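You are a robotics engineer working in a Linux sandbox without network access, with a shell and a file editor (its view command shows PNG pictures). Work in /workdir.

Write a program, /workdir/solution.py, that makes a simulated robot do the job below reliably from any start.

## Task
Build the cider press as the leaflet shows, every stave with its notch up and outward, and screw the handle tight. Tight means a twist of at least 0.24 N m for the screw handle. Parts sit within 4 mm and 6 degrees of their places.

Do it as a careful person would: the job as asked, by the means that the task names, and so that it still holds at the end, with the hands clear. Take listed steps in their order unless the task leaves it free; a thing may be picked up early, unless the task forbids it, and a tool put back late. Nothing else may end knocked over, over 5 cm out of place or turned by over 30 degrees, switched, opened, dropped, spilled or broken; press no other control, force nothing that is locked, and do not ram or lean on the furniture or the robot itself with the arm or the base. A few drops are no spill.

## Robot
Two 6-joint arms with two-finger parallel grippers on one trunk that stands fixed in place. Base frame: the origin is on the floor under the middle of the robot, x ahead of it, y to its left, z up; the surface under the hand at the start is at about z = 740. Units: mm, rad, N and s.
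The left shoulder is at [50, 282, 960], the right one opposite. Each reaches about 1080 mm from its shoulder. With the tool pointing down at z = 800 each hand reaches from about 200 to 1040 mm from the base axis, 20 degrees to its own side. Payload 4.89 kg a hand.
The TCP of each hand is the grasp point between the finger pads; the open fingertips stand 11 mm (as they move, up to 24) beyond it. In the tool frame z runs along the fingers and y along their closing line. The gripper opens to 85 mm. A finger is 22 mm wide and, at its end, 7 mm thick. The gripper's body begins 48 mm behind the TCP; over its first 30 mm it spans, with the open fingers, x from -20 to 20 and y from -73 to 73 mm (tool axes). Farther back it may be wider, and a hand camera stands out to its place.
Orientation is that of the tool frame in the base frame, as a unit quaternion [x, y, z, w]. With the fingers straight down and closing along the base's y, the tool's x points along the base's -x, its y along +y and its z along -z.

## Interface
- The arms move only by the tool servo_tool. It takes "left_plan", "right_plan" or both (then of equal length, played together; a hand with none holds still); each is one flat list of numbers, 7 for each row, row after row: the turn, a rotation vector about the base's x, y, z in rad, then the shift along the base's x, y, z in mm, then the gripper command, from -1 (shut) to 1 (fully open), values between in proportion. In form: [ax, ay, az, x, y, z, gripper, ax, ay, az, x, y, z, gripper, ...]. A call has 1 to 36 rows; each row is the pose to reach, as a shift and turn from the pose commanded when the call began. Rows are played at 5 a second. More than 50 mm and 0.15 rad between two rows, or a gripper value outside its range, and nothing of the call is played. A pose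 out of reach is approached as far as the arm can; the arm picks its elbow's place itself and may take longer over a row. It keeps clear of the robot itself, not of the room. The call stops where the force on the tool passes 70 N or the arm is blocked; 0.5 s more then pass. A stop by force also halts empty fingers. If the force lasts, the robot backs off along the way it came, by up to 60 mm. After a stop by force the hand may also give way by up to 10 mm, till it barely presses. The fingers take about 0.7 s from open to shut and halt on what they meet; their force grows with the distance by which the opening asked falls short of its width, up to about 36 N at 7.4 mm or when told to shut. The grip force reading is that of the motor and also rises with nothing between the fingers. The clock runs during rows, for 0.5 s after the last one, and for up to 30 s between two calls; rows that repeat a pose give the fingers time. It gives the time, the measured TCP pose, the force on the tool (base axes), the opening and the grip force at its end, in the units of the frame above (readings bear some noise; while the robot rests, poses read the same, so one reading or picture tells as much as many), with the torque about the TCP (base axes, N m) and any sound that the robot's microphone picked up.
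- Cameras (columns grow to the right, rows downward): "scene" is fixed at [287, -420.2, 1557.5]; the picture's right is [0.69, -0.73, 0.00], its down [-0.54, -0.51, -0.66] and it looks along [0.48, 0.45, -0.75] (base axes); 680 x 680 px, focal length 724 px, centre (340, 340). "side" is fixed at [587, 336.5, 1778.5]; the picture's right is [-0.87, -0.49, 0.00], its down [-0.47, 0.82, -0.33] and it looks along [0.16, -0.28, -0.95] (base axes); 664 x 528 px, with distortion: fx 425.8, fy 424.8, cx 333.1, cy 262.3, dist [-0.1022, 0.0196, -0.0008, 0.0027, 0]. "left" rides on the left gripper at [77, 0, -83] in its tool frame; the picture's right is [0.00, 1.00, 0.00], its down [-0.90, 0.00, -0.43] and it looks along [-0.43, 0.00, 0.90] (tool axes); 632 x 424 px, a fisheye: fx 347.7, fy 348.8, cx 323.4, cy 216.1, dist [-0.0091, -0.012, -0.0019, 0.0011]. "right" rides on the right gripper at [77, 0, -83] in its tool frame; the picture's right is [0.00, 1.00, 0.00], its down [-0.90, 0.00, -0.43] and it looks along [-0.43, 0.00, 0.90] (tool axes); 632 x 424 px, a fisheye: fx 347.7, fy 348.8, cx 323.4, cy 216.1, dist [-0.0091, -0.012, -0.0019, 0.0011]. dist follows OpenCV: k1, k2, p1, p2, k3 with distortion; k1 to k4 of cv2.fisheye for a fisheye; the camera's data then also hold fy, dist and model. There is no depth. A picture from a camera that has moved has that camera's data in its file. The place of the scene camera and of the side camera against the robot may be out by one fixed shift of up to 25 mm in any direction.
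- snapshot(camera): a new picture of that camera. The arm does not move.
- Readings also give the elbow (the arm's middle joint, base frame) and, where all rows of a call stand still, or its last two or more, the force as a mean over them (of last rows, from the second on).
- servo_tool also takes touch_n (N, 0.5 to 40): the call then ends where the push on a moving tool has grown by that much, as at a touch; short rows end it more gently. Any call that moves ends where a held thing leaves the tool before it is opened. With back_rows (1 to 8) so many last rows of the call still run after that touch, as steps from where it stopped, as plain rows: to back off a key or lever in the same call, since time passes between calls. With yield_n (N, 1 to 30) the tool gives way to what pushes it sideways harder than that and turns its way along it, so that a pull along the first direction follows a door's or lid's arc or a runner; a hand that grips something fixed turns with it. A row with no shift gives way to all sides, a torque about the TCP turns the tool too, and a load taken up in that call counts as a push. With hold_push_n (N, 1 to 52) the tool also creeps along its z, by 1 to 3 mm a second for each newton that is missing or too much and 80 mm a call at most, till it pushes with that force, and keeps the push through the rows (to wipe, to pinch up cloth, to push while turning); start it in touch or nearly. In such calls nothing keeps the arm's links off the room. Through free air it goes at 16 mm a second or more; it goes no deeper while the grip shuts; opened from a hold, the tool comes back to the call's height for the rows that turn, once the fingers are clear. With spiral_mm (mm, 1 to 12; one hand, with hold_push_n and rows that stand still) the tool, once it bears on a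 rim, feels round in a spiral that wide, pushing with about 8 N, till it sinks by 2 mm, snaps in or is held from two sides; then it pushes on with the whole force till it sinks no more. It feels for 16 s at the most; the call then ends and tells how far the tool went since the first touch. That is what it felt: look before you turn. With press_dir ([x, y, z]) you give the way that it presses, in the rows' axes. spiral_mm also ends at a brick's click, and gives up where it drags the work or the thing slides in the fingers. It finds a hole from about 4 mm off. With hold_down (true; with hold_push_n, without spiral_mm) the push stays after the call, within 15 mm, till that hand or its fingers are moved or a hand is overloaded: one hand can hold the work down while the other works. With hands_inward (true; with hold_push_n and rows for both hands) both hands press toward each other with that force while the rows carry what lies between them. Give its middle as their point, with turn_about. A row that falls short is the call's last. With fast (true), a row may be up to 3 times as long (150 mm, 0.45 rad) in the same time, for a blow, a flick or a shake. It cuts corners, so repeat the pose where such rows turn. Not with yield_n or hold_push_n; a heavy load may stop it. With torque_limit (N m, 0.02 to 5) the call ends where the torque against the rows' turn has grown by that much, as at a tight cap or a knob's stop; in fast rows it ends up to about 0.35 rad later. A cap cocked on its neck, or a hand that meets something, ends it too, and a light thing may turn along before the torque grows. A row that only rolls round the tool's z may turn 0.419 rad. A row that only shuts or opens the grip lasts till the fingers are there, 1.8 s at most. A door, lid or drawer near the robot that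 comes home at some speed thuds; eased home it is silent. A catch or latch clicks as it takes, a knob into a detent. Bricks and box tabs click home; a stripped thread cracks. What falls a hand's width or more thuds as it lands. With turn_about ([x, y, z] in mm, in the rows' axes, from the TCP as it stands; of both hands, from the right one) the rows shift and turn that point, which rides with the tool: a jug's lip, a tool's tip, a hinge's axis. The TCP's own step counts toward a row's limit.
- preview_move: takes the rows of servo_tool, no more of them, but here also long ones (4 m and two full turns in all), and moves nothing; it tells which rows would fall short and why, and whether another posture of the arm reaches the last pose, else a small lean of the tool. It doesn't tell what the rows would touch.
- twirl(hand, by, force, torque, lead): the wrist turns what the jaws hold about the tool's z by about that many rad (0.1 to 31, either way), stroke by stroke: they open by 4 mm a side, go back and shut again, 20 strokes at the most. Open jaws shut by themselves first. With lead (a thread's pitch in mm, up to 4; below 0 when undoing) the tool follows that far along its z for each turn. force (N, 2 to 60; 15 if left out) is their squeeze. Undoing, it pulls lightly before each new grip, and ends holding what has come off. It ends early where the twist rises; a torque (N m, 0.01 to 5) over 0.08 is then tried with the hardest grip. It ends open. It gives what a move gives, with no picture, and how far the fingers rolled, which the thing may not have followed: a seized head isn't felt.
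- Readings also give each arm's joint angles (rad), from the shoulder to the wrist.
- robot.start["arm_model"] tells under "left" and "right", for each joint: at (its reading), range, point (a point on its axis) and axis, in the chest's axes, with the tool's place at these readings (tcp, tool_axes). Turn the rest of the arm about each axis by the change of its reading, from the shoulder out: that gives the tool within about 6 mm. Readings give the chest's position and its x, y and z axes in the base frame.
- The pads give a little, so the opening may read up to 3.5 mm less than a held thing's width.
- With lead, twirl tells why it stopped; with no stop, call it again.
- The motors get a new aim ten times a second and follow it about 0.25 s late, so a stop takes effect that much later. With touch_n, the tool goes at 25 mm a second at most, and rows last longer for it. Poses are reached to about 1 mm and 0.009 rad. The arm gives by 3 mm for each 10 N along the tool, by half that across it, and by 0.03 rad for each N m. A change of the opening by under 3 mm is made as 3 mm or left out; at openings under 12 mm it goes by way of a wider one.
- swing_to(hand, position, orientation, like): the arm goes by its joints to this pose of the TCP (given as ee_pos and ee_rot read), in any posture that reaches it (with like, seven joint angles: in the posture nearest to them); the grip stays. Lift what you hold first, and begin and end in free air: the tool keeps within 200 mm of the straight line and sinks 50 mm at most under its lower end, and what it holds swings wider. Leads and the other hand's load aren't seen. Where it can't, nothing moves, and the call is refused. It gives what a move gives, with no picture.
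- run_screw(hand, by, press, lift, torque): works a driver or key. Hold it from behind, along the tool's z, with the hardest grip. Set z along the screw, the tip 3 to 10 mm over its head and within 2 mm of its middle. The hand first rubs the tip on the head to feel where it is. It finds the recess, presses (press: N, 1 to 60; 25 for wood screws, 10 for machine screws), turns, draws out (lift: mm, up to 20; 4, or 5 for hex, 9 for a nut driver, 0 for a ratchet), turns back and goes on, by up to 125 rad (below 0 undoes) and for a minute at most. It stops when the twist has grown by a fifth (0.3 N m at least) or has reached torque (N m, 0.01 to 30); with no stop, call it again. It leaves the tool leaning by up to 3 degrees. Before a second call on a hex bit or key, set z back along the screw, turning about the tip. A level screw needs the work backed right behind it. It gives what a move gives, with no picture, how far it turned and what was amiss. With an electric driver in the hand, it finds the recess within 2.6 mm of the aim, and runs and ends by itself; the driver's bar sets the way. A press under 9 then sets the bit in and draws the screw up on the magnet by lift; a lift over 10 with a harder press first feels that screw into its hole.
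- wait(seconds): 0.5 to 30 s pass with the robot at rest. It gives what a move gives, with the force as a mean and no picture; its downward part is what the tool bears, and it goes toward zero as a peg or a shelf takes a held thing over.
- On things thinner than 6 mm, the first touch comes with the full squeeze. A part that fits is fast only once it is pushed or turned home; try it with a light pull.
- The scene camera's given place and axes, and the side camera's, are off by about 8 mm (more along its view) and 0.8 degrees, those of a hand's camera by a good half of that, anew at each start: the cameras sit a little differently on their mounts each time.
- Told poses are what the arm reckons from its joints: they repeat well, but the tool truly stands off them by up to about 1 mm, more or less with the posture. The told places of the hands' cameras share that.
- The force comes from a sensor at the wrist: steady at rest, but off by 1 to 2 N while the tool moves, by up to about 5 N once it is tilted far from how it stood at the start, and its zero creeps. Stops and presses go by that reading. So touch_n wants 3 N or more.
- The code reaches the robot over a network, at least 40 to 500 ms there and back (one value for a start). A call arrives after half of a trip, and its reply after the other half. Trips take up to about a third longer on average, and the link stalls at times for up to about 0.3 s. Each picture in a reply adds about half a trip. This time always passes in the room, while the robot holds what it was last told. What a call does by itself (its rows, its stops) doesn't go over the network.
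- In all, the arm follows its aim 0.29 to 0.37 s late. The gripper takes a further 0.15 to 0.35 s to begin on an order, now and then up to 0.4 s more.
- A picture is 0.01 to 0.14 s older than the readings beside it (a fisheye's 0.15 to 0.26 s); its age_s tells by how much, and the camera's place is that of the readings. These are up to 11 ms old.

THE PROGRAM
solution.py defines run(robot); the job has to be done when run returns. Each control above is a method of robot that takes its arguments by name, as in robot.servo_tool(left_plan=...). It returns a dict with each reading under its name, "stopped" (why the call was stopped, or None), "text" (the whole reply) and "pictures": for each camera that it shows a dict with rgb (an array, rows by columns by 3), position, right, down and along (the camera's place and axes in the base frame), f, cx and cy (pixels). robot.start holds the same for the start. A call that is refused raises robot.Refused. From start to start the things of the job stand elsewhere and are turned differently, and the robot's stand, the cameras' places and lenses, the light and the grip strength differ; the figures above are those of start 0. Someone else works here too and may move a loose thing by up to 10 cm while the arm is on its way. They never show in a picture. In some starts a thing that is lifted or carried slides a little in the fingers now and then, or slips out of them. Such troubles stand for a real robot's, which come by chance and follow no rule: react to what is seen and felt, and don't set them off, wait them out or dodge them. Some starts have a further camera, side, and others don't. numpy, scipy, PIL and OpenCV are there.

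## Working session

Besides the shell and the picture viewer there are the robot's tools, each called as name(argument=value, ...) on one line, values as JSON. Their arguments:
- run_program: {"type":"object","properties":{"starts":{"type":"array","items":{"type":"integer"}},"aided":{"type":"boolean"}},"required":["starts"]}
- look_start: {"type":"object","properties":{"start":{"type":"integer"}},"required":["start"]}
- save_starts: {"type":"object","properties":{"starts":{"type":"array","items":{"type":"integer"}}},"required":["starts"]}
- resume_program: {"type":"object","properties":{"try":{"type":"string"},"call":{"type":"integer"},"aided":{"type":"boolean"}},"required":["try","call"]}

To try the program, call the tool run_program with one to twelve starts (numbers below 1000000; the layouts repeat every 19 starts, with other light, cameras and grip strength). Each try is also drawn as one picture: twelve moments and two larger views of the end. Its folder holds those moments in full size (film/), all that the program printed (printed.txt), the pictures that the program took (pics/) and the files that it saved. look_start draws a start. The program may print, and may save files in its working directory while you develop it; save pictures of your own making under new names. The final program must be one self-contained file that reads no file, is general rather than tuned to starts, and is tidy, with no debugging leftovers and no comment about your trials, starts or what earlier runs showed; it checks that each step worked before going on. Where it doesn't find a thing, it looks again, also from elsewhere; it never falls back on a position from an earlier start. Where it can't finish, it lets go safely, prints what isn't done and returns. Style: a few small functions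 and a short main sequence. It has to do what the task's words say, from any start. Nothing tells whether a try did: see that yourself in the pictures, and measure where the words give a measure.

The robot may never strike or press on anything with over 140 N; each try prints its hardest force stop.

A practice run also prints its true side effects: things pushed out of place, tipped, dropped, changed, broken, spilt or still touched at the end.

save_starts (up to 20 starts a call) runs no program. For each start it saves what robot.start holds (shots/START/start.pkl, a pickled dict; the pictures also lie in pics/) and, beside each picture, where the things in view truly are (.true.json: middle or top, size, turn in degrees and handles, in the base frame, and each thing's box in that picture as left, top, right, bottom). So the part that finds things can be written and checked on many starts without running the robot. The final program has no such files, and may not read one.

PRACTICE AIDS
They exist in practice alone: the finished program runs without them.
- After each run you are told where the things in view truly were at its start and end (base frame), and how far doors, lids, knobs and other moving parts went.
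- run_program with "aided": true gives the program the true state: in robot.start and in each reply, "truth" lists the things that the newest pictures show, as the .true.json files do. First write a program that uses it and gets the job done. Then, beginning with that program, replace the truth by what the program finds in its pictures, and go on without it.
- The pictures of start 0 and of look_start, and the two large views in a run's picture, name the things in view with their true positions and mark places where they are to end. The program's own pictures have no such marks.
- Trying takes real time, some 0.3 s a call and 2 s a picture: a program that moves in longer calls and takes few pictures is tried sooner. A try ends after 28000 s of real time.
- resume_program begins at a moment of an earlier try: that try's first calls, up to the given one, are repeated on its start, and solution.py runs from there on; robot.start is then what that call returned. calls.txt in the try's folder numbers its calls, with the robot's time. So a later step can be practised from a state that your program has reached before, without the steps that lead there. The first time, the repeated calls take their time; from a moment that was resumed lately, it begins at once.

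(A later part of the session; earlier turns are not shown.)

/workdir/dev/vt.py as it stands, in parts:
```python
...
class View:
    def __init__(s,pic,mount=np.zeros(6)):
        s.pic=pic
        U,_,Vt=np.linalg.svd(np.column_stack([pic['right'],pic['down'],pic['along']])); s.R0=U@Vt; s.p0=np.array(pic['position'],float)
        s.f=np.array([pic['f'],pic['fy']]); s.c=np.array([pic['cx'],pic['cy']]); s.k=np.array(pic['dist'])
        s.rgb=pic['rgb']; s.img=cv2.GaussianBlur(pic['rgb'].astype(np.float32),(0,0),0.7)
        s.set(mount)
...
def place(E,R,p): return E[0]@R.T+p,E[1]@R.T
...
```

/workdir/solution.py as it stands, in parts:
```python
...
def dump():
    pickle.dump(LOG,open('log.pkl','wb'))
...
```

View /workdir/v/a.png

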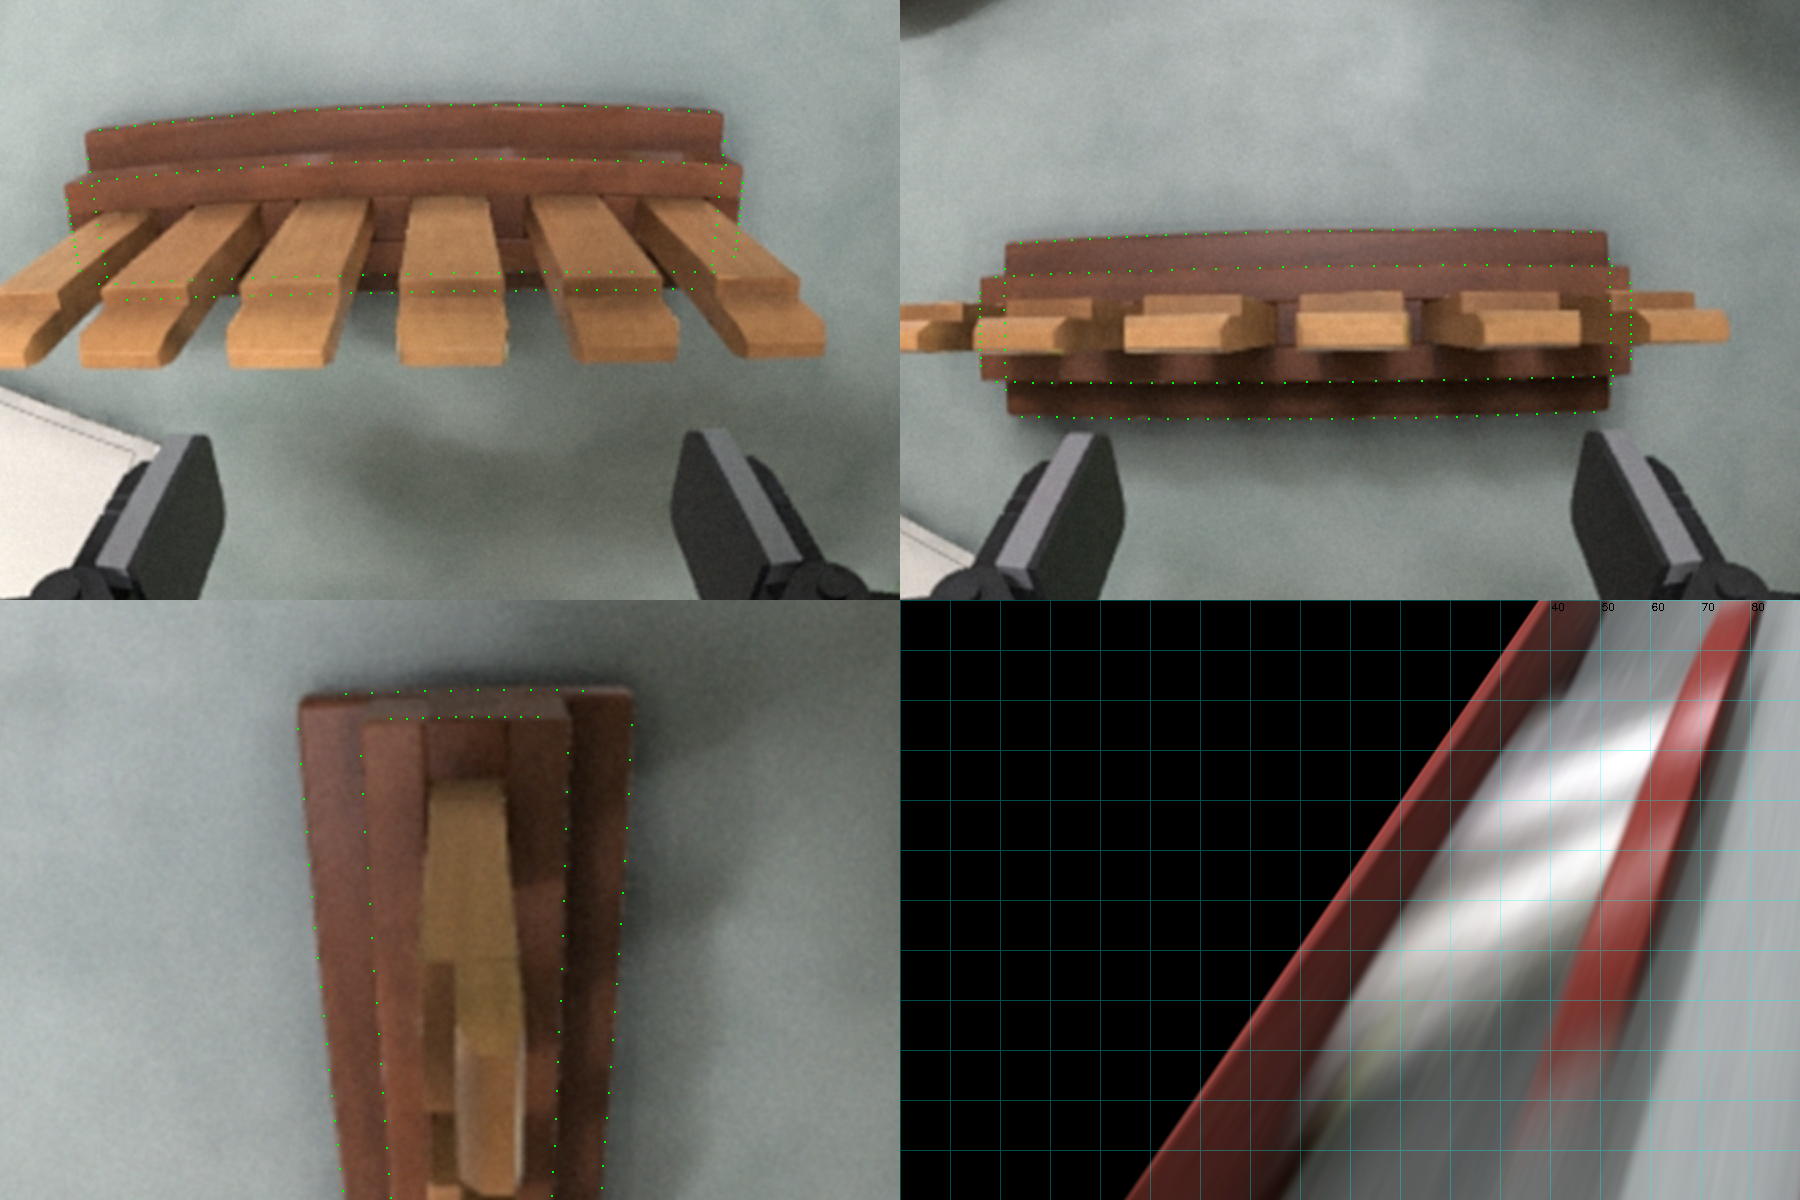

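```bash
cd /workdir; mkdir -p src; cat > src/a_frames.py <<'E'
"""Builds the cider press in the leaflet's order and screws its handle tight.

Every part is found by matching a model of its edges to the hand cameras' pictures. The cameras
are calibrated on the pan first. Lengths are in mm, angles in rad, poses are 4 x 4 matrices.
"""
import itertools

import cv2
import numpy as np
from numpy import pi
from numpy.linalg import inv, norm
from scipy.optimize import least_squares, linear_sum_assignment
from scipy.spatial.transform import Rotation

DEG = pi / 180
TABLE_Z = 740.0


class Failed(Exception):
    """A step did not work."""


# ---------------------------------------------------------------- poses

def frame(position=(0, 0, 0), turn=(0, 0, 0)):
    pose = np.eye(4)
    pose[:3, :3] = cv2.Rodrigues(np.array(turn, float))[0]
    pose[:3, 3] = position
    return pose


def flat(x=0, y=0, z=0, yaw=0):
    return frame((x, y, z), (0, 0, yaw))


def nudge(six):
    return frame(six[:3], six[3:6])


def raised(pose, by):
    return flat(z=by) @ pose


def carry(pose, points):
    return points @ pose[:3, :3].T + pose[:3, 3]


def turn_of(pose):
    return Rotation.from_matrix(pose[:3, :3]).as_rotvec()


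def yaw_of(pose):
    return np.arctan2(pose[1, 0], pose[0, 0])


def wrap(angle):
    return (angle + pi) % (2 * pi) - pi


def finger_length(opening):
    """How far the fingertips stand beyond the TCP."""
    return 11 + 0.92 * (np.sqrt(57.15 ** 2 - (opening / 2 - 4.9) ** 2) - 43)


def tool_at(tips, heading, lean, opening):
    """Tool pose with the fingertips round a point. With a lean, they point along the heading."""
    return flat(*tips, heading) @ frame(turn=(0, pi - lean, 0)) @ flat(z=-finger_length(opening))


E
cat > src/b_shapes.py <<'E'
# ---------------------------------------------------------------- models of the parts

class Shape:
    """Edges to look for and convex solids that hide them. Top faces also go into the outline."""

    def __init__(self, period=None, colour=None):
        self.period = period            # the turn after which it looks the same; None if round
        self.colour = colour            # a mix of R, G, B that is greater left of every edge
        self.edges = np.zeros((0, 7))   # point, tangent, 1 if part of the outline from above
        self.rods = []                  # cylinders, whose sides depend on the viewpoint
        self.solids = []                # rows n, d of the half-spaces n.x + d < 0

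    def line(self, a, b, top=False, gap=4.0):
        a, b = np.array(a, float), np.array(b, float)
        count = max(2, int(norm(b - a) / gap))
        points = a + (b - a) * ((np.arange(count) + 1) / (count + 1))[:, None]
        rest = np.tile([*(b - a) / norm(b - a), top], (count, 1))
        self.edges = np.vstack([self.edges, np.hstack([points, rest])])
        return self

    def loop(self, corners, top=True, gap=4.0):
        for a, b in zip(corners, np.roll(corners, -1, axis=0)):
            self.line(a, b, top, gap)
        return self

    def circle(self, radius, z, top=True, sense=1):
        a = np.linspace(0, 2 * pi, int(np.clip(2.4 * radius, 24, 120)), endpoint=False)
        cos, sin, one = np.cos(a), np.sin(a), np.ones_like(a)
        rows = np.c_[radius * cos, radius * sin, z * one, -sense * sin, sense * cos, 0 * one, top * one]
        self.edges = np.vstack([self.edges, rows])
        return self

    def lump(self, xs, ys, zs):
        normals = np.kron(np.eye(3), [[-1], [1]])
        self.solids.append(np.c_[normals, [xs[0], -xs[1], ys[0], -ys[1], zs[0], -zs[1]]])
        return self

    def box(self, xs, ys, zs, top=True, gap=4.0):
        corners = [(xs[i], ys[j]) for i, j in ((0, 0), (1, 0), (1, 1), (0, 1))]
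        self.loop([(*c, zs[0]) for c in corners], False, gap)
        self.loop([(*c, zs[1]) for c in corners], top, gap)
        for c in corners:
            self.line((*c, zs[0]), (*c, zs[1]), False, gap)
        return self.lump(xs, ys, zs)

    def drum(self, radius, zs):
        a = np.arange(20) * pi / 10
        sides = np.c_[np.cos(a), np.sin(a), 0 * a, 0 * a - 0.985 * radius]
        self.solids.append(np.vstack([sides, [0, 0, -1, zs[0]], [0, 0, 1, -zs[1]]]))
        return self

    def cylinder(self, radius, zs):
        self.rods.append((np.array([0, 0, zs[0]], float), np.array([0, 0, zs[1]], float), radius))
        return self.circle(radius, zs[0], False).circle(radius, zs[1]).drum(radius, zs)

    def add(self, other, pose):
        e = other.edges
        moved = np.c_[carry(pose, e[:, :3]), e[:, 3:6] @ pose[:3, :3].T, e[:, 6]]
        self.edges = np.vstack([self.edges, moved])
        self.rods += [(carry(pose, a), carry(pose, b), radius) for a, b, radius in other.rods]
        self.solids += [solid @ inv(pose) for solid in other.solids]
        return self

    def seen_from(self, eye):
        """Points and tangents of all edges, with the sides of the cylinders."""
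        sides = Shape()
        for a, b, radius in self.rods:
            axis = (b - a) / norm(b - a)
            out = eye - a - (eye - a) @ axis * axis
            if norm(out) > 3 * radius:
                cos = radius / norm(out)
                for sin in np.sqrt(1 - cos ** 2) * np.array([1, -1]):
                    off = (cos * out + sin * np.cross(axis, out)) * cos
                    sides.line(a + off, b + off)
        edges = np.vstack([self.edges, sides.edges])
        return edges[:, :3], edges[:, 3:6]


def pan_shape():
    """The spout points along -y; socket k lies at 30 k degrees."""
    pan = Shape(2 * pi, colour=(1, -0.7, 0)).circle(101, 42).circle(96.5, 42, sense=-1).circle(74.2, 39.7)
    socket = Shape().loop([(53, -13, 39.7), (53, 13, 39.7), (67.7, 13, 39.7), (67.7, -13, 39.7)])
    for k in range(12):
        pan.add(socket, flat(yaw=k * pi / 6))
    return pan.drum(7.5, (43, 201))


def stave_shape():
    """The notch is at the top, on the +x side."""
    stave = Shape(2 * pi).box((-6.5, 6.5), (-12, 12), (0, 90), top=False, gap=3)
    stave.edges = stave.edges[(stave.edges[:, 2] < 89.9) | (stave.edges[:, 0] > 1.5)]
    for x, y in itertools.product((-6.5, 1.5), (-12, 12)):
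        stave.line((x, y, 90), (x, y, 106), gap=3)
    stave.loop([(-6.5, -10, 112), (1.5, -10, 112), (1.5, 10, 112), (-6.5, 10, 112)], gap=3)
    return stave.lump((-6.5, 1.5), (-12, 12), (90, 107)).lump((-6.5, 1.5), (-10, 10), (107, 112))


def hoop_shape():
    """The lugs lie along x."""
    hoop = Shape(pi).circle(67, 20).circle(64, 20).circle(67, 0, False).circle(64, 0, False)
    for k in range(36):
        hoop.add(Shape().lump((64.1, 66.8), (-5.9, 5.9), (0, 20)), flat(yaw=k * pi / 18))
    lug = Shape().lump((94, 97), (-21.5, 21.5), (0, 20))
    for z, (x, y) in itertools.product((0, 20), ((97, 21.5), (94, 18.5))):
        lug.line((x, -y, z), (x, y, z), z > 0).line((65, y, z), (x, y, z), z > 0).line((65, -y, z), (x, -y, z), z > 0)
    lug.lump((64, 97), (18.5, 21.5), (0, 20)).lump((64, 97), (-21.5, -18.5), (0, 20))
    return hoop.add(lug, flat()).add(lug, flat(yaw=pi))


def handle_shape():
    """The bar lies along x."""
    handle = Shape(pi).cylinder(16, (0, 34)).circle(7, 34)
    arm = Shape()
    arm.rods = [(np.array([18., 0, 14]), np.array([54., 0, 14]), 4), (np.array([54., 0, 14]), np.array([65., 0, 14]), 6)]
    arm.lump((16, 65), (-2.8, 2.8), (11.2, 16.8))
    return handle.add(arm, flat()).add(arm, flat(yaw=pi))


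def gripper_shape(opening):
    hand = Shape().lump((-20, 20), (-75, 75), (-80, -48))
    tip, gap = finger_length(opening), opening / 2
    for side in (1, -1):
        hand.lump((-11, 11), sorted((side * gap, side * (gap + 13))), (tip - 38, tip))
        hand.lump((-20, 20), sorted((side * gap, side * 75)), (-50, tip - 40))
    return hand


PAN = pan_shape()
SPOUT = Shape(2 * pi, PAN.colour).line((-5.5, -103, 29), (-5.5, -125, 29), gap=2).line((5.5, -125, 29), (5.5, -103, 29), gap=2)
STAVE = stave_shape()
RACK = Shape(pi).box((-35, 35), (-120, 120), (0, 10), gap=7).box((-19.5, 19.5), (-120, 120), (10, 30), gap=7)
PLATE = Shape().cylinder(51.5, (0, 8)).cylinder(15, (8, 104)).circle(7.3, 104)
HOOP = hoop_shape()
BLOCK = Shape(pi).box((-45, 45), (-22, 22), (0, 28)).circle(7.5, 27.5)
WASHER = Shape().cylinder(20, (0, 10)).circle(8.2, 10)
HANDLE = handle_shape()


class Thing:
    """A shape with its pose: in the base frame, or in the frame of the thing that it is on."""

    def __init__(self, name, shape, local=None, on=None):
        self.name, self.shape, self.local, self.on = name, shape, local, on

    @property
    def pose(self):
        return self.local if self.on is None else self.on.pose @ self.local

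    @pose.setter
    def pose(self, pose):
        self.local = pose if self.on is None else inv(self.on.pose) @ pose

    def put_on(self, other):
        pose, self.on = self.pose, other
        self.pose = pose


E
cat > src/c_vision.py <<'E'
# ---------------------------------------------------------------- vision

def sample(image, pixels):
    """The image's values at pixels of any shape (..., 2)."""
    rows = pixels.reshape(-1, pixels.shape[-2], 2).astype(np.float32)
    values = cv2.remap(image, rows, None, cv2.INTER_LINEAR, borderMode=cv2.BORDER_REPLICATE)
    return values.reshape(*pixels.shape[:-1], -1)


def edge_field(image, floor=3.0):
    """Per pixel the doubled direction of the colour gradient; of length 1 at a clear edge."""
    gx, gy = (cv2.Sobel(image, cv2.CV_32F, i, 1 - i, scale=1 / 8) for i in (1, 0))
    xx, yy, xy = (gx * gx).sum(2), (gy * gy).sum(2), (gx * gy).sum(2)
    return np.dstack([xx - yy, 2 * xy]) / (xx + yy + 3 * floor ** 2)[..., None]


def hidden(eye, points, solids, margin):
    """Which points lie behind one of the solids, grown by a margin."""
    if not solids or not len(points):
        return np.zeros(len(points), bool)
    planes, starts = np.vstack(solids), np.cumsum([0] + [len(s) for s in solids[:-1]])
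    lengths = norm(points - eye, axis=1)[:, None]
    slope = (points - eye) / lengths @ planes[:, :3].T
    cut = (margin - planes @ [*eye, 1]) / np.where(abs(slope) < 1e-9, 1e-9, slope)
    enter = np.maximum.reduceat(np.where(slope <= -1e-9, cut, 0), starts, axis=1)
    leave = np.minimum.reduceat(np.where(slope > -1e-9, cut, lengths), starts, axis=1)
    return (np.minimum(leave, lengths) > enter).any(axis=1)


class View:
    """A picture of a hand's fisheye camera."""

    def __init__(self, picture, arm):
        self.arm, self.tool, self.opening = arm, arm.pose, arm.width
        self.told = frame(picture["position"])
        self.told[:3, :3] = Rotation.from_matrix(np.c_[picture["right"], picture["down"], picture["along"]]).as_matrix()
        self.focal = np.array([picture["f"], picture["fy"]])
        self.centre, self.dist = np.array([picture["cx"], picture["cy"]]), picture["dist"]
        self.image = cv2.GaussianBlur(picture["rgb"].astype(np.float32), (0, 0), 0.7)
        self.field = cv2.GaussianBlur(edge_field(self.image), (0, 0), 0.8)
        self.fingers = Shape().add(gripper_shape(self.opening), self.tool).solids

    @property
    def pose(self):
        return self.told @ self.arm.mount

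    def lens(self, points):
        """Pixels of points in the camera's frame."""
        off = np.hypot(points[..., 0], points[..., 1]) + 1e-9
        angle = np.minimum(np.arctan2(off, points[..., 2]), 1.5)
        bent = angle * np.polyval([*self.dist[::-1], 1], angle * angle)
        return self.centre + self.focal * points[..., :2] * (bent / off)[..., None]

    def pixels(self, points):
        return self.lens(carry(inv(self.pose), points))

    def inside(self, pixels):
        return ((pixels > 5) & (pixels < np.array(self.image.shape[1::-1]) - 6)).all(axis=-1)

    def visible(self, shape, relative, others):
        """Points and tangents of the edges in view, for a pose of the shape in the camera's frame."""
        eye, pose = inv(relative)[:3, 3], self.pose @ relative
        points, tangents = shape.seen_from(eye)
        ok = self.inside(self.lens(carry(relative, points))) & ~hidden(eye, points, shape.solids, -0.25)
        points, tangents = points[ok], tangents[ok]
        ok = ~hidden(self.pose[:3, 3], carry(pose, points), self.fingers + others, 1.0)
        return points[ok], tangents[ok]

    def normals(self, points, tangents):
        """Pixels and unit normals of edges in the camera's frame."""
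        pixels = self.lens(points)
        along = self.lens(points + 0.1 * tangents) - pixels
        along /= norm(along, axis=-1, keepdims=True) + 1e-12
        return pixels, along[..., ::-1] * [1, -1]

    def nearest_edges(self, pixels, normals, window, colour):
        """Across each expected edge: how far off the best edge lies, and whether there is one."""
        steps = np.arange(-window - 1, window + 1.01, 0.5)
        across = pixels[:, None] + normals[:, None] * steps[:, None]
        profile = sum(sample(self.image, across + k * normals[:, None, ::-1] * [1, -1]) for k in (-1, 0, 1)) / 3
        rise = profile[:, 2:] - profile[:, :-2]
        rise = norm(rise, axis=2) if colour is None else rise @ colour
        before, here, after, steps = rise[:, :-2], rise[:, 1:-1], rise[:, 2:], steps[2:-2]
        peaks = np.where((here >= before) & (here > after) & (here > 3.5), here, 0)
        merit = np.sqrt(peaks) * np.exp(-(steps / window) ** 2)
        at = np.arange(len(pixels)), merit.argmax(axis=1)
        fine = 0.25 * (before - after)[at] / np.minimum((before + after - 2 * here)[at], -1e-6)
        return steps[at[1]] + np.clip(fine, -0.25, 0.25), merit[at] > 0


def agreement(view, shape, poses, others):
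    """For each of several similar poses, the summed match with the picture; and the edge count."""
    relative = inv(view.pose) @ poses
    points, tangents = view.visible(shape, relative[len(poses) // 2], others)
    if not len(points):
        return np.zeros(len(poses)), 0
    turns = relative[:, :3, :3].transpose(0, 2, 1)
    pixels, n = view.normals(points @ turns + relative[:, None, :3, 3], tangents @ turns)
    field = sample(view.field, pixels)
    match = field[..., 0] * (n[..., 0] ** 2 - n[..., 1] ** 2) + field[..., 1] * 2 * n[..., 0] * n[..., 1]
    return (match * view.inside(pixels)).sum(axis=1), len(points)


def best_of(shape, views, poses, others):
    poses = np.array(poses)
    return poses[sum(agreement(view, shape, poses, others)[0] for view in views).argmax()]


def align(shape, views, relative, spread, others, windows=(4, 3, 2, 2)):
    """Finds x so that relative(x, view), the shape's pose in each camera, fits the edges seen.

    spread is how far x may be expected from zero. Gives x, the share of edges met and their count.
    """
    x, spread = np.zeros(len(spread)), np.array(spread, float)
    for window in windows:
        matches, count = [], 0
        for view in views:
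            pose = relative(x * spread, view)
            points, tangents = view.visible(shape, pose, others)
            if len(points):
                pixels, normals = view.normals(carry(pose, points), tangents @ pose[:3, :3].T)
                off, ok = view.nearest_edges(pixels, normals, window, shape.colour)
                matches.append((view, points[ok], (pixels + normals * off[:, None])[ok], normals[ok]))
                count += len(points)
        if count < 10:
            return x * spread, 0.0, count

        def misses(x):
            return np.concatenate([((view.lens(carry(relative(x * spread, view), points)) - found) * normals).sum(1)
                                   for view, points, found, normals in matches])

        miss = misses(x)
        slopes = np.array([misses(x + 1e-3 * step) - miss for step in np.eye(len(x))]).T / 1e-3
        for _ in range(4):
            weighted = slopes.T / (1 + (miss / (0.25 * window)) ** 2)
            step = -np.linalg.solve(weighted @ slopes + np.eye(len(x)), weighted @ miss + x)
            x, miss = x + step, miss + slopes @ step
    return x * spread, (abs(miss) < 0.9).sum() / count, count


def refine(shape, pose, views, spread, others=(), pivot=None, windows=(4, 3, 2, 2)):
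    """Improves a pose by shifts and turns in a pivot frame. Gives it, the share met and the count."""
    pivot = pose if pivot is None else pivot
    rest = inv(pivot) @ pose
    x, share, count = align(shape, views, lambda x, view: inv(view.pose) @ pivot @ nudge(x) @ rest,
                            spread, list(others), windows)
    return pivot @ nudge(x) @ rest, share, count


def plan_field(views, z, xs, ys):
    """The edge field of the level plane at a height, as a mean over the views that show it."""
    grid = np.dstack([*np.meshgrid(xs, ys), np.full((len(ys), len(xs)), z)])
    total, count = 0, 0
    for view in views:
        pixels, few = view.pixels(grid), grid[::4, ::4]
        behind = hidden(view.pose[:3, 3], few.reshape(-1, 3), view.fingers, 2.0).reshape(few.shape[:2])
        free = view.inside(pixels) & ~np.kron(behind, np.ones((4, 4), bool))[:len(ys), :len(xs)]
        total = total + edge_field(sample(view.image, pixels), 4.0) * free[..., None]
        count = count + free
    return cv2.GaussianBlur((total / np.maximum(count, 1)[..., None]).astype(np.float32), (0, 0), 0.7)


def candidates(shape, views, centre, reach, most=6, cell=2.0):
    """Poses within reach (x, y) of a centre where the shape's outline from above matches best."""
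    outline = shape.edges[shape.edges[:, 6] > 0]
    half = int(norm(outline[:, :2], axis=1).max() / cell) + 2
    xs, ys = (c + np.arange(-int(r / cell) - half, int(r / cell) + half + 1) * cell for c, r in zip(centre, reach))
    heights = np.round(outline[:, 2] / 6) * 6
    levels = [(outline[heights == h], plan_field(views, centre[2] + outline[heights == h, 2].mean(), xs, ys))
              for h in np.unique(heights)]
    yaws = np.linspace(0, shape.period, int(half * shape.period / 2.5), endpoint=False) if shape.period else [0]
    best, best_yaw = np.full((len(ys), len(xs)), -np.inf), np.zeros((len(ys), len(xs)))
    for yaw in yaws:
        score = 0
        for edges, field in levels:
            kernel = np.zeros((2 * half + 1, 2 * half + 1, 2), np.float32)
            cells = np.round(carry(flat(yaw=yaw), edges[:, :3]) / cell).astype(int) + half
            doubled = 2 * (np.arctan2(edges[:, 4], edges[:, 3]) + yaw)
            np.add.at(kernel, (cells[:, 1], cells[:, 0]), -np.c_[np.cos(doubled), np.sin(doubled)])
            score = score + sum(cv2.filter2D(field[..., i], -1, kernel[..., i]) for i in (0, 1))
        best_yaw[score > best] = yaw
        best = np.maximum(best, score)
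    best, poses = best[half:-half, half:-half], []
    for _ in range(most):
        i, j = np.unravel_index(best.argmax(), best.shape)
        poses.append(flat(xs[j + half], ys[i + half], centre[2], best_yaw[i + half, j + half]))
        best[max(0, i - 6):i + 7, max(0, j - 6):j + 7] = -np.inf
    return poses


E
cat > src/d_arm.py <<'E'
# ---------------------------------------------------------------- arms

class Arm:
    """One arm with its gripper and camera."""

    ROLL_LIMIT = 2.98

    def __init__(self, robot, hand):
        self.robot, self.hand, self.side = robot, hand, 1 if hand == "left" else -1
        self.base = np.add(robot.start["chest position"], robot.start["arm_model"][hand]["point"][0])
        self.mount = np.eye(4)          # the camera's true pose in its told frame
        self.table_z = TABLE_Z
        self.opening = 85.0             # as last asked
        self.read(robot.start)

    def read(self, reply):
        self.pose = frame(reply[self.hand + "_ee_pos"], Rotation.from_quat(reply[self.hand + "_ee_rot"]).as_rotvec())
        self.width = reply[self.hand + "_width"]
        self.force = np.array(reply[self.hand + "_contact_force"])
        self.torque = np.array(reply[self.hand + "_wrist_torque"])
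        return reply

    def posture(self, pose):
        """For a tool pose: how much farther the elbow could stretch, the swivel and the wrist's roll."""
        wrist = pose[:3, 3] - 242 * pose[:3, 2] - self.base
        swivel = np.arctan2(wrist[1], wrist[0]) + self.side * np.arcsin(min(1, 134 / norm(wrist[:2])))
        across = np.array([-np.sin(swivel), np.cos(swivel), 0])
        link = np.cross(pose[:3, 2], across)
        link /= norm(link)
        span = norm(wrist - wrist @ across * across - 100 * link)
        return min(817 - span, span - 150), swivel, np.arctan2(link @ -pose[:3, 1], link @ -pose[:3, 0])

    def slack(self, *poses):
        """The least room to the arm's limits over some tool poses; below zero they are out of reach."""
        return min(min(stretch - 8, 400 * (self.ROLL_LIMIT - abs(roll))) for stretch, _, roll in map(self.posture, poses))

    def path(self, goal, step):
        """Poses along a straight line to the goal, rolling the way that the wrist allows."""
        start = self.pose
        (_, swivel0, roll0), (_, swivel1, roll1) = self.posture(start), self.posture(goal)
        yaw = swivel1 - swivel0 + roll1 - roll0
        rest = turn_of(flat(yaw=-yaw) @ goal @ inv(start))
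        shift = goal[:3, 3] - start[:3, 3]
        count = int(max(norm(shift) / step, (abs(yaw) + norm(rest)) / 0.13)) + 1
        shares = [0.3, *np.arange(count) + 1, count + 0.7, count + 1] if count > 3 and step > 10 else np.arange(count) + 1
        poses = []
        for share in np.array(shares) / shares[-1]:
            poses.append(flat(yaw=share * yaw) @ frame(turn=share * rest) @ start)
            poses[-1][:3, 3] = start[:3, 3] + share * shift
        return poses

    def play(self, poses, **options):
        """Runs through tool poses; gives why the arm stopped short, or None."""
        while poses:
            turns = [turn_of(pose @ inv(self.pose)) for pose in poses[:36]]
            count = next((i for i, turn in enumerate(turns) if norm(turn) > 2.9), len(turns))
            rows = [[*turn, *pose[:3, 3] - self.pose[:3, 3], self.opening / 42.5 - 1] for turn, pose in zip(turns[:count], poses)]
            reply = self.read(self.robot.servo_tool(**{self.hand + "_plan": np.ravel(rows).tolist()}, **options))
            if reply["stopped"]:
                return reply["stopped"]
            last, poses = poses[count - 1], poses[count:]
            if poses and (norm(last[:3, 3] - self.pose[:3, 3]) > 8 or norm(turn_of(last @ inv(self.pose))) > 0.015):
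                poses = self.path(poses[-1], 35)
        return None

    def move(self, goal, step=35, **options):
        return self.play(self.path(goal, step) + [goal], **options)

    def grip(self, opening):
        self.opening = opening
        self.play([self.pose] * 3)
        return self.width

    def look(self):
        return View(self.robot.snapshot(camera=self.hand)["pictures"][self.hand], self)


def camera_at(eye, heading, lean):
    """The tool pose that puts the hand's camera at a place."""
    return flat(*eye, heading) @ frame(turn=(0, pi - lean, 0)) @ flat(-77, 0, 83)


E
cat > dev/dbg.py <<'E'


# ================= development only
import pickle as _pk, time as _tm
_LOG=[]
_look=Arm.look
def _look2(self):
    r=self.robot.snapshot(camera=self.hand); pic=r["pictures"][self.hand]
    v=View(pic,self); v.n=len(_LOG)
    _LOG.append(dict(pic=pic,hand=self.hand,tool=self.pose.copy(),width=self.width,mount=self.mount.copy(),truth=r.get('truth')))
    return v
Arm.look=_look2
_run=run
def run(robot):
    try: _run(robot)
    finally: _pk.dump(_LOG,open('views.pkl','wb'))
E
cat > dev/e3.py <<'E'
def run(robot):
    arms=[Arm(robot,'left'),Arm(robot,'right')]
    views=[]
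    for A in arms:
        for x,y,lean in ((450,200,-25),(580,300,-15),(720,230,-8)):
            g=camera_at((x,y*A.side,1230),0,lean*DEG)
            print(A.move(g),A.slack(g),A.posture(A.pose),A.robot.wait(seconds=.5)[A.hand+'_joint angles'])
            views.append(A.look())
        A.move(tool_at((450,450*A.side,1050),0,0,85))
    P=Shape().add(PAN,flat()); P.edges=P.edges[:360]
    pose=candidates(P,views,(600,0,TABLE_Z),(400,350),1,3.)[0]
    print(pose[:3,3])
    c=pose[:3,3]
    for A in arms:
        to=c-A.base; head=np.arctan2(to[1],to[0]); u=np.array([np.cos(head),np.sin(head),0])
        for dh,lean,back in ((0,0,0),(100,0,0),(-100,0,0),(0,25,90),(0,-20,-20)):
            g=tool_at(c+[0,0,235]-back*u,head+dh*DEG,lean*DEG,85)
            while A.slack(g)<15: g=frame(-10*u)@g
            print(A.move(g),A.slack(g),np.round(A.pose[:3,3]-g[:3,3],1))
            A.look()
        A.move(tool_at((450,450*A.side,1050),0,0,85))
E
cat src/[a-d]_*.py dev/e3.py dev/dbg.py > solution.py; python3 -c "import solution"
```

```text
(no output)
```

run_program(starts=[0,1,2,3,4,5,6,7,9,10,11,12])

```text
start 0: the program ran to its end; ended at 91 s after 44 calls; force stops 0; side effects: none; picture: runs/005_start0/film.png
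truly, at the start (base frame, mm): cider press pan middle [752.0, 99.0, 840.0], turned -85.0 degrees; basket stave middle [878.0, 444.0, 806.0], turned 165.0 degrees; basket stave middle [869.0, 408.0, 806.0], turned 165.0 degrees; basket stave middle [859.0, 371.0, 806.0], turned 165.0 degrees; basket stave middle [849.0, 334.0, 806.0], turned 165.0 degrees; basket stave middle [840.0, 297.0, 806.0], turned 165.0 degrees; basket stave middle [830.0, 260.0, 806.0], turned 165.0 degrees; basket stave middle [834.0, -132.0, 806.0], turned -179.0 degrees; basket stave middle [834.0, -170.0, 806.0], turned -179.0 degrees; basket stave middle [835.0, -208.0, 806.0], turned -179.0 degrees; basket stave middle [835.0, -246.0, 806.0], turned -179.0 degrees; basket stave middle [835.0, -284.0, 806.0], turned -179.0 degrees; basket stave middle [836.0, -322.0, 806.0], turned -179.0 degrees; basket hoop middle [680.0, 374.0, 750.0], turned 100.0 degrees; pressing plate middle [714.0, -131.0, 792.0], turned -87.0 degrees; pressing block middle [688.0, -355.0, 754.0], turned 21.0 degrees
truly, at the end (base frame, mm): cider press pan middle [752.0, 99.0, 840.0], turned -85.0 degrees; basket stave middle [878.0, 444.0, 806.0], turned 165.0 degrees; basket stave middle [869.0, 408.0, 806.0], turned 165.0 degrees; basket stave middle [859.0, 371.0, 806.0], turned 165.0 degrees; basket stave middle [849.0, 334.0, 806.0], turned 165.0 degrees; basket stave middle [840.0, 297.0, 806.0], turned 165.0 degrees; basket stave middle [830.0, 260.0, 806.0], turned 165.0 degrees; basket stave middle [834.0, -132.0, 806.0], turned -179.0 degrees; basket stave middle [834.0, -170.0, 806.0], turned -179.0 degrees; basket stave middle [835.0, -208.0, 806.0], turned -179.0 degrees; basket stave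 middle [835.0, -246.0, 806.0], turned -179.0 degrees; basket stave middle [835.0, -284.0, 806.0], turned -179.0 degrees; basket stave middle [836.0, -322.0, 806.0], turned -179.0 degrees; basket hoop middle [680.0, 374.0, 750.0], turned 100.0 degrees; pressing plate middle [714.0, -131.0, 792.0], turned -87.0 degrees; pressing block middle [688.0, -355.0, 754.0], turned 21.0 degrees
None 180.73076839837506 (np.float64(188.88372254439696), np.float64(-0.15998274372160495), np.float64(0.14583222394290002)) [0.159, 0.169, 0.0, 1.391, 1.131, 1.506, 0.145]
None 122.12172667187212 (np.float64(129.9098124391395), np.float64(0.0245372802170849), np.float64(-0.024209947087802334)) [-0.024, 0.349, 0.0, 1.145, 1.23, 1.574, -0.023]
None 11.638935486212063 (np.float64(19.38364727627129), np.float64(-0.07369448757754626), np.float64(0.07309539943700223)) [0.073, 0.791, 0.0, 0.44, 1.091, 1.562, 0.073]
None 180.73076839837506 (np.float64(188.35873034534256), np.float64(0.16072526262249262), np.float64(-0.14439488486508237)) [0.161, 0.171, 0.0, 1.388, 1.127, 1.504, 0.145]
None 122.12172667187212 (np.float64(130.11690834020703), np.float64(-0.02313838699126211), np.float64(0.022605873007352357)) [-0.023, 0.349, 0.0, 1.145, 1.23, 1.574, -0.023]
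None 11.638935486212063 (np.float64(19.790671228019733), np.float64(0.07353243266402215), np.float64(-0.07281502032997372)) [0.073, 0.787, 0.0, 0.442, 1.091, 1.56, 0.072]
[765.  96. 740.]
None 92.86373117440405 [ 0.7 -0.3 -0.9]
None 92.86373117440405 [-0.2  0.6 -0. ]
None 92.86373117440405 [0.2 0.  0.1]
None 295.1750752845011 [ 0.1 -0.2  0.3]
None 17.81763138722647 [ 0.3  0.  -0.8]
None 19.178937881944876 [-0.2  0.3 -0.8]
None 19.178937881944876 [0.3 0.1 0.2]
None 19.178937881944876 [ 0.  -0.2 -0.3]
None 201.89779130433203 [0.1 0.2 0.7]
None 19.90259148908865 [-0.9 -0.3 -0.1]

start 1: the program ran to its end; ended at 95 s after 44 calls; force stops 0; side effects: none; picture: runs/005_start1/film.png
truly, at the start (base frame, mm): cider press pan middle [475.0, 180.0, 840.0], turned -80.0 degrees; basket stave middle [560.0, 532.0, 806.0], turned -177.0 degrees; basket stave middle [562.0, 494.0, 806.0], turned -177.0 degrees; basket stave middle [564.0, 456.0, 806.0], turned -177.0 degrees; basket stave middle [566.0, 418.0, 806.0], turned -177.0 degrees; basket stave middle [568.0, 380.0, 806.0], turned -177.0 degrees; basket stave middle [569.0, 342.0, 806.0], turned -177.0 degrees; basket stave middle [590.0, -53.0, 806.0], turned 179.0 degrees; basket stave middle [589.0, -91.0, 806.0], turned 179.0 degrees; basket stave middle [589.0, -129.0, 806.0], turned 179.0 degrees; basket stave middle [588.0, -167.0, 806.0], turned 179.0 degrees; basket stave middle [587.0, -205.0, 806.0], turned 179.0 degrees; basket stave middle [586.0, -243.0, 806.0], turned 179.0 degrees; basket hoop middle [391.0, 421.0, 750.0], turned 11.0 degrees; pressing plate middle [476.0, -62.0, 792.0], turned -172.0 degrees; pressing block middle [792.0, -174.0, 754.0], turned -67.0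 degrees
truly, at the end (base frame, mm): cider press pan middle [475.0, 180.0, 840.0], turned -80.0 degrees; basket stave middle [560.0, 532.0, 806.0], turned -177.0 degrees; basket stave middle [562.0, 494.0, 806.0], turned -177.0 degrees; basket stave middle [564.0, 456.0, 806.0], turned -177.0 degrees; basket stave middle [566.0, 418.0, 806.0], turned -177.0 degrees; basket stave middle [568.0, 380.0, 806.0], turned -177.0 degrees; basket stave middle [569.0, 342.0, 806.0], turned -177.0 degrees; basket stave middle [590.0, -53.0, 806.0], turned 179.0 degrees; basket stave middle [589.0, -91.0, 806.0], turned 179.0 degrees; basket stave middle [589.0, -129.0, 806.0], turned 179.0 degrees; basket stave middle [588.0, -167.0, 806.0], turned 179.0 degrees; basket stave middle [587.0, -205.0, 806.0], turned 179.0 degrees; basket stave middle [586.0, -243.0, 806.0], turned 179.0 degrees; basket hoop middle [391.0, 421.0, 750.0], turned 11.0 degrees; pressing plate middle [476.0, -62.0, 792.0], turned -172.0 degrees; pressing block middle [792.0, -174.0, 754.0], turned -67.0 degrees
None 180.6321906606746 (np.float64(189.64516275829192), np.float64(-0.16022151537236382), np.float64(0.14617752215129634)) [0.159, 0.168, 0.0, 1.393, 1.133, 1.506, 0.145]
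None 122.02847512184053 (np.float64(129.91382217446414), np.float64(0.023735859318424313), np.float64(-0.023436469955375353)) [-0.023, 0.351, 0.0, 1.143, 1.229, 1.574, -0.023]
None 11.535387295886721 (np.float64(18.592661606228262), np.float64(-0.07428982211073953), np.float64(0.07380743696083213)) [0.073, 0.798, 0.0, 0.424, 1.077, 1.564, 0.075]
None 180.68876399009991 (np.float64(188.3771615522213), np.float64(0.15911332166467418), np.float64(-0.1447566766462961)) [0.161, 0.173, 0.0, 1.386, 1.126, 1.506, 0.145]
None 122.05821802651019 (np.float64(129.90560665390262), np.float64(-0.023580671768677397), np.float64(0.02329502583648874)) [-0.023, 0.351, 0.0, 1.143, 1.23, 1.574, -0.023]
None 11.576741798719468 (np.float64(19.651636298684934), np.float64(0.07513361766078591), np.float64(-0.07681117614662027)) [0.075, 0.789, 0.0, 0.443, 1.093, 1.566, 0.075]
[486. 174. 740.]
None 301.6081258955805 [-0.2 -0.3 -0.3]
None 301.6081258955805 [0.  0.4 0.3]
None 301.6081258955805 [-0.1  0.4  0.1]
None 109.39859016495365 [-0.  -0.3  0.3]
None 242.3559499794743 [0.1 0.2 0. ]
None 134.93659882726013 [-0.2  0.1 -0.5]
None 134.93659882726024 [-0.2 -0.2  0.3]
None 134.93659882726013 [0.  0.1 0.2]
None 313.7070931557149 [ 0.2 -0.2  0.1]
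None 22.42479519346591 [-0.3  0.1  0.4]

start 2: the program ran to its end; ended at 91 s after 44 calls; force stops 0; side effects: none; picture: runs/005_start2/film.png
truly, at the start (base frame, mm): cider press pan middle [476.0, -38.0, 840.0], turned 89.0 degrees; basket stave middle [742.0, 351.0, 806.0], turned -179.0 degrees; basket stave middle [742.0, 313.0, 806.0], turned -179.0 degrees; basket stave middle [742.0, 275.0, 806.0], turned -179.0 degrees; basket stave middle [743.0, 237.0, 806.0], turned -179.0 degrees; basket stave middle [743.0, 199.0, 806.0], turned -179.0 degrees; basket stave middle [743.0, 161.0, 806.0], turned -179.0 degrees; basket stave middle [758.0, -146.0, 806.0], turned 174.0 degrees; basket stave middle [754.0, -184.0, 806.0], turned 174.0 degrees; basket stave middle [750.0, -221.0, 806.0], turned 174.0 degrees; basket stave middle [746.0, -259.0, 806.0], turned 174.0 degrees; basket stave middle [742.0, -297.0, 806.0], turned 174.0 degrees; basket stave middle [738.0, -335.0, 806.0], turned 174.0 degrees; basket hoop middle [531.0, 242.0, 750.0], turned -146.0 degrees; pressing plate middle [453.0, -227.0, 792.0], turned -77.0 degrees; pressing block middle [562.0, -513.0, 754.0], turned -106.0 degrees
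truly, at the end (base frame, mm): cider press pan middle [476.0, -38.0, 840.0], turned 89.0 degrees; basket stave middle [742.0, 351.0, 806.0], turned -179.0 degrees; basket stave middle [742.0, 313.0, 806.0], turned -179.0 degrees; basket stave middle [742.0, 275.0, 806.0], turned -179.0 degrees; basket stave middle [743.0, 237.0, 806.0], turned -179.0 degrees; basket stave middle [743.0, 199.0, 806.0], turned -179.0 degrees; basket stave middle [743.0, 161.0, 806.0], turned -179.0 degrees; basket stave middle [758.0, -146.0, 806.0], turned 174.0 degrees; basket stave middle [754.0, -184.0, 806.0], turned 174.0 degrees; basket stave middle [750.0, -221.0, 806.0], turned 174.0 degrees; basket stave middle [746.0, -259.0, 806.0], turned 174.0 degrees; basket stave middle [742.0, -297.0, 806.0], turned 174.0 degrees; basket stave middle [738.0, -335.0, 806.0], turned 174.0 degrees; basket hoop middle [531.0, 242.0, 750.0], turned -146.0 degrees; pressing plate middle [453.0, -227.0, 792.0], turned -77.0 degrees; pressing block middle [562.0, -513.0, 754.0], turned -106.0 degrees
None 180.58726728112538 (np.float64(188.59887842799606), np.float64(-0.157888360721782), np.float64(0.14294191426367173)) [0.159, 0.171, 0.0, 1.389, 1.129, 1.503, 0.145]
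None 121.94910910354417 (np.float64(129.78187018035874), np.float64(0.021184316353131033), np.float64(-0.016227850681231965)) [-0.021, 0.349, 0.0, 1.145, 1.232, 1.578, -0.017]
None 11.444323088945453 (np.float64(18.599665938832118), np.float64(-0.07415315285875207), np.float64(0.06953783596938455)) [0.073, 0.794, 0.0, 0.429, 1.08, 1.562, 0.07]
None 180.58726728112538 (np.float64(189.60654724622248), np.float64(0.15763069100406193), np.float64(-0.1467798257202786)) [0.157, 0.169, 0.0, 1.391, 1.131, 1.503, 0.147]
None 121.94910910354417 (np.float64(128.21621235695272), np.float64(-0.022009188796403067), np.float64(0.021219065686772464)) [-0.021, 0.354, 0.0, 1.136, 1.222, 1.578, -0.021]
None 11.444323088945453 (np.float64(20.102765209561767), np.float64(0.07529544979490121), np.float64(-0.07499208996239481)) [0.075, 0.784, 0.0, 0.45, 1.098, 1.567, 0.075]
[465. -33. 740.]
None 248.06221803841117 [ 0.1  0.2 -0.3]
None 248.06221803841117 [ 0.1  0.4 -0.2]
None 248.0622180384113 [-0.2 -0.1 -0.2]
None 202.14370926295072 [ 0.  -0.7  0.1]
None 137.43785851326425 [-0.7  0.5  0.2]
None 290.38125163055804 [-0.2 -0.3 -0.2]
None 290.38125163055804 [ 0.  -0.3 -0.1]
None 290.38125163055804 [ 0.5 -0.4 -0. ]
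None 161.89331262308446 [-0.5  0.3  0.2]
None 180.92700535487415 [ 0.3  0.1 -0.7]

start 3: the program ran to its end; ended at 89 s after 44 calls; force stops 0; side effects: none; picture: runs/005_start3/film.png
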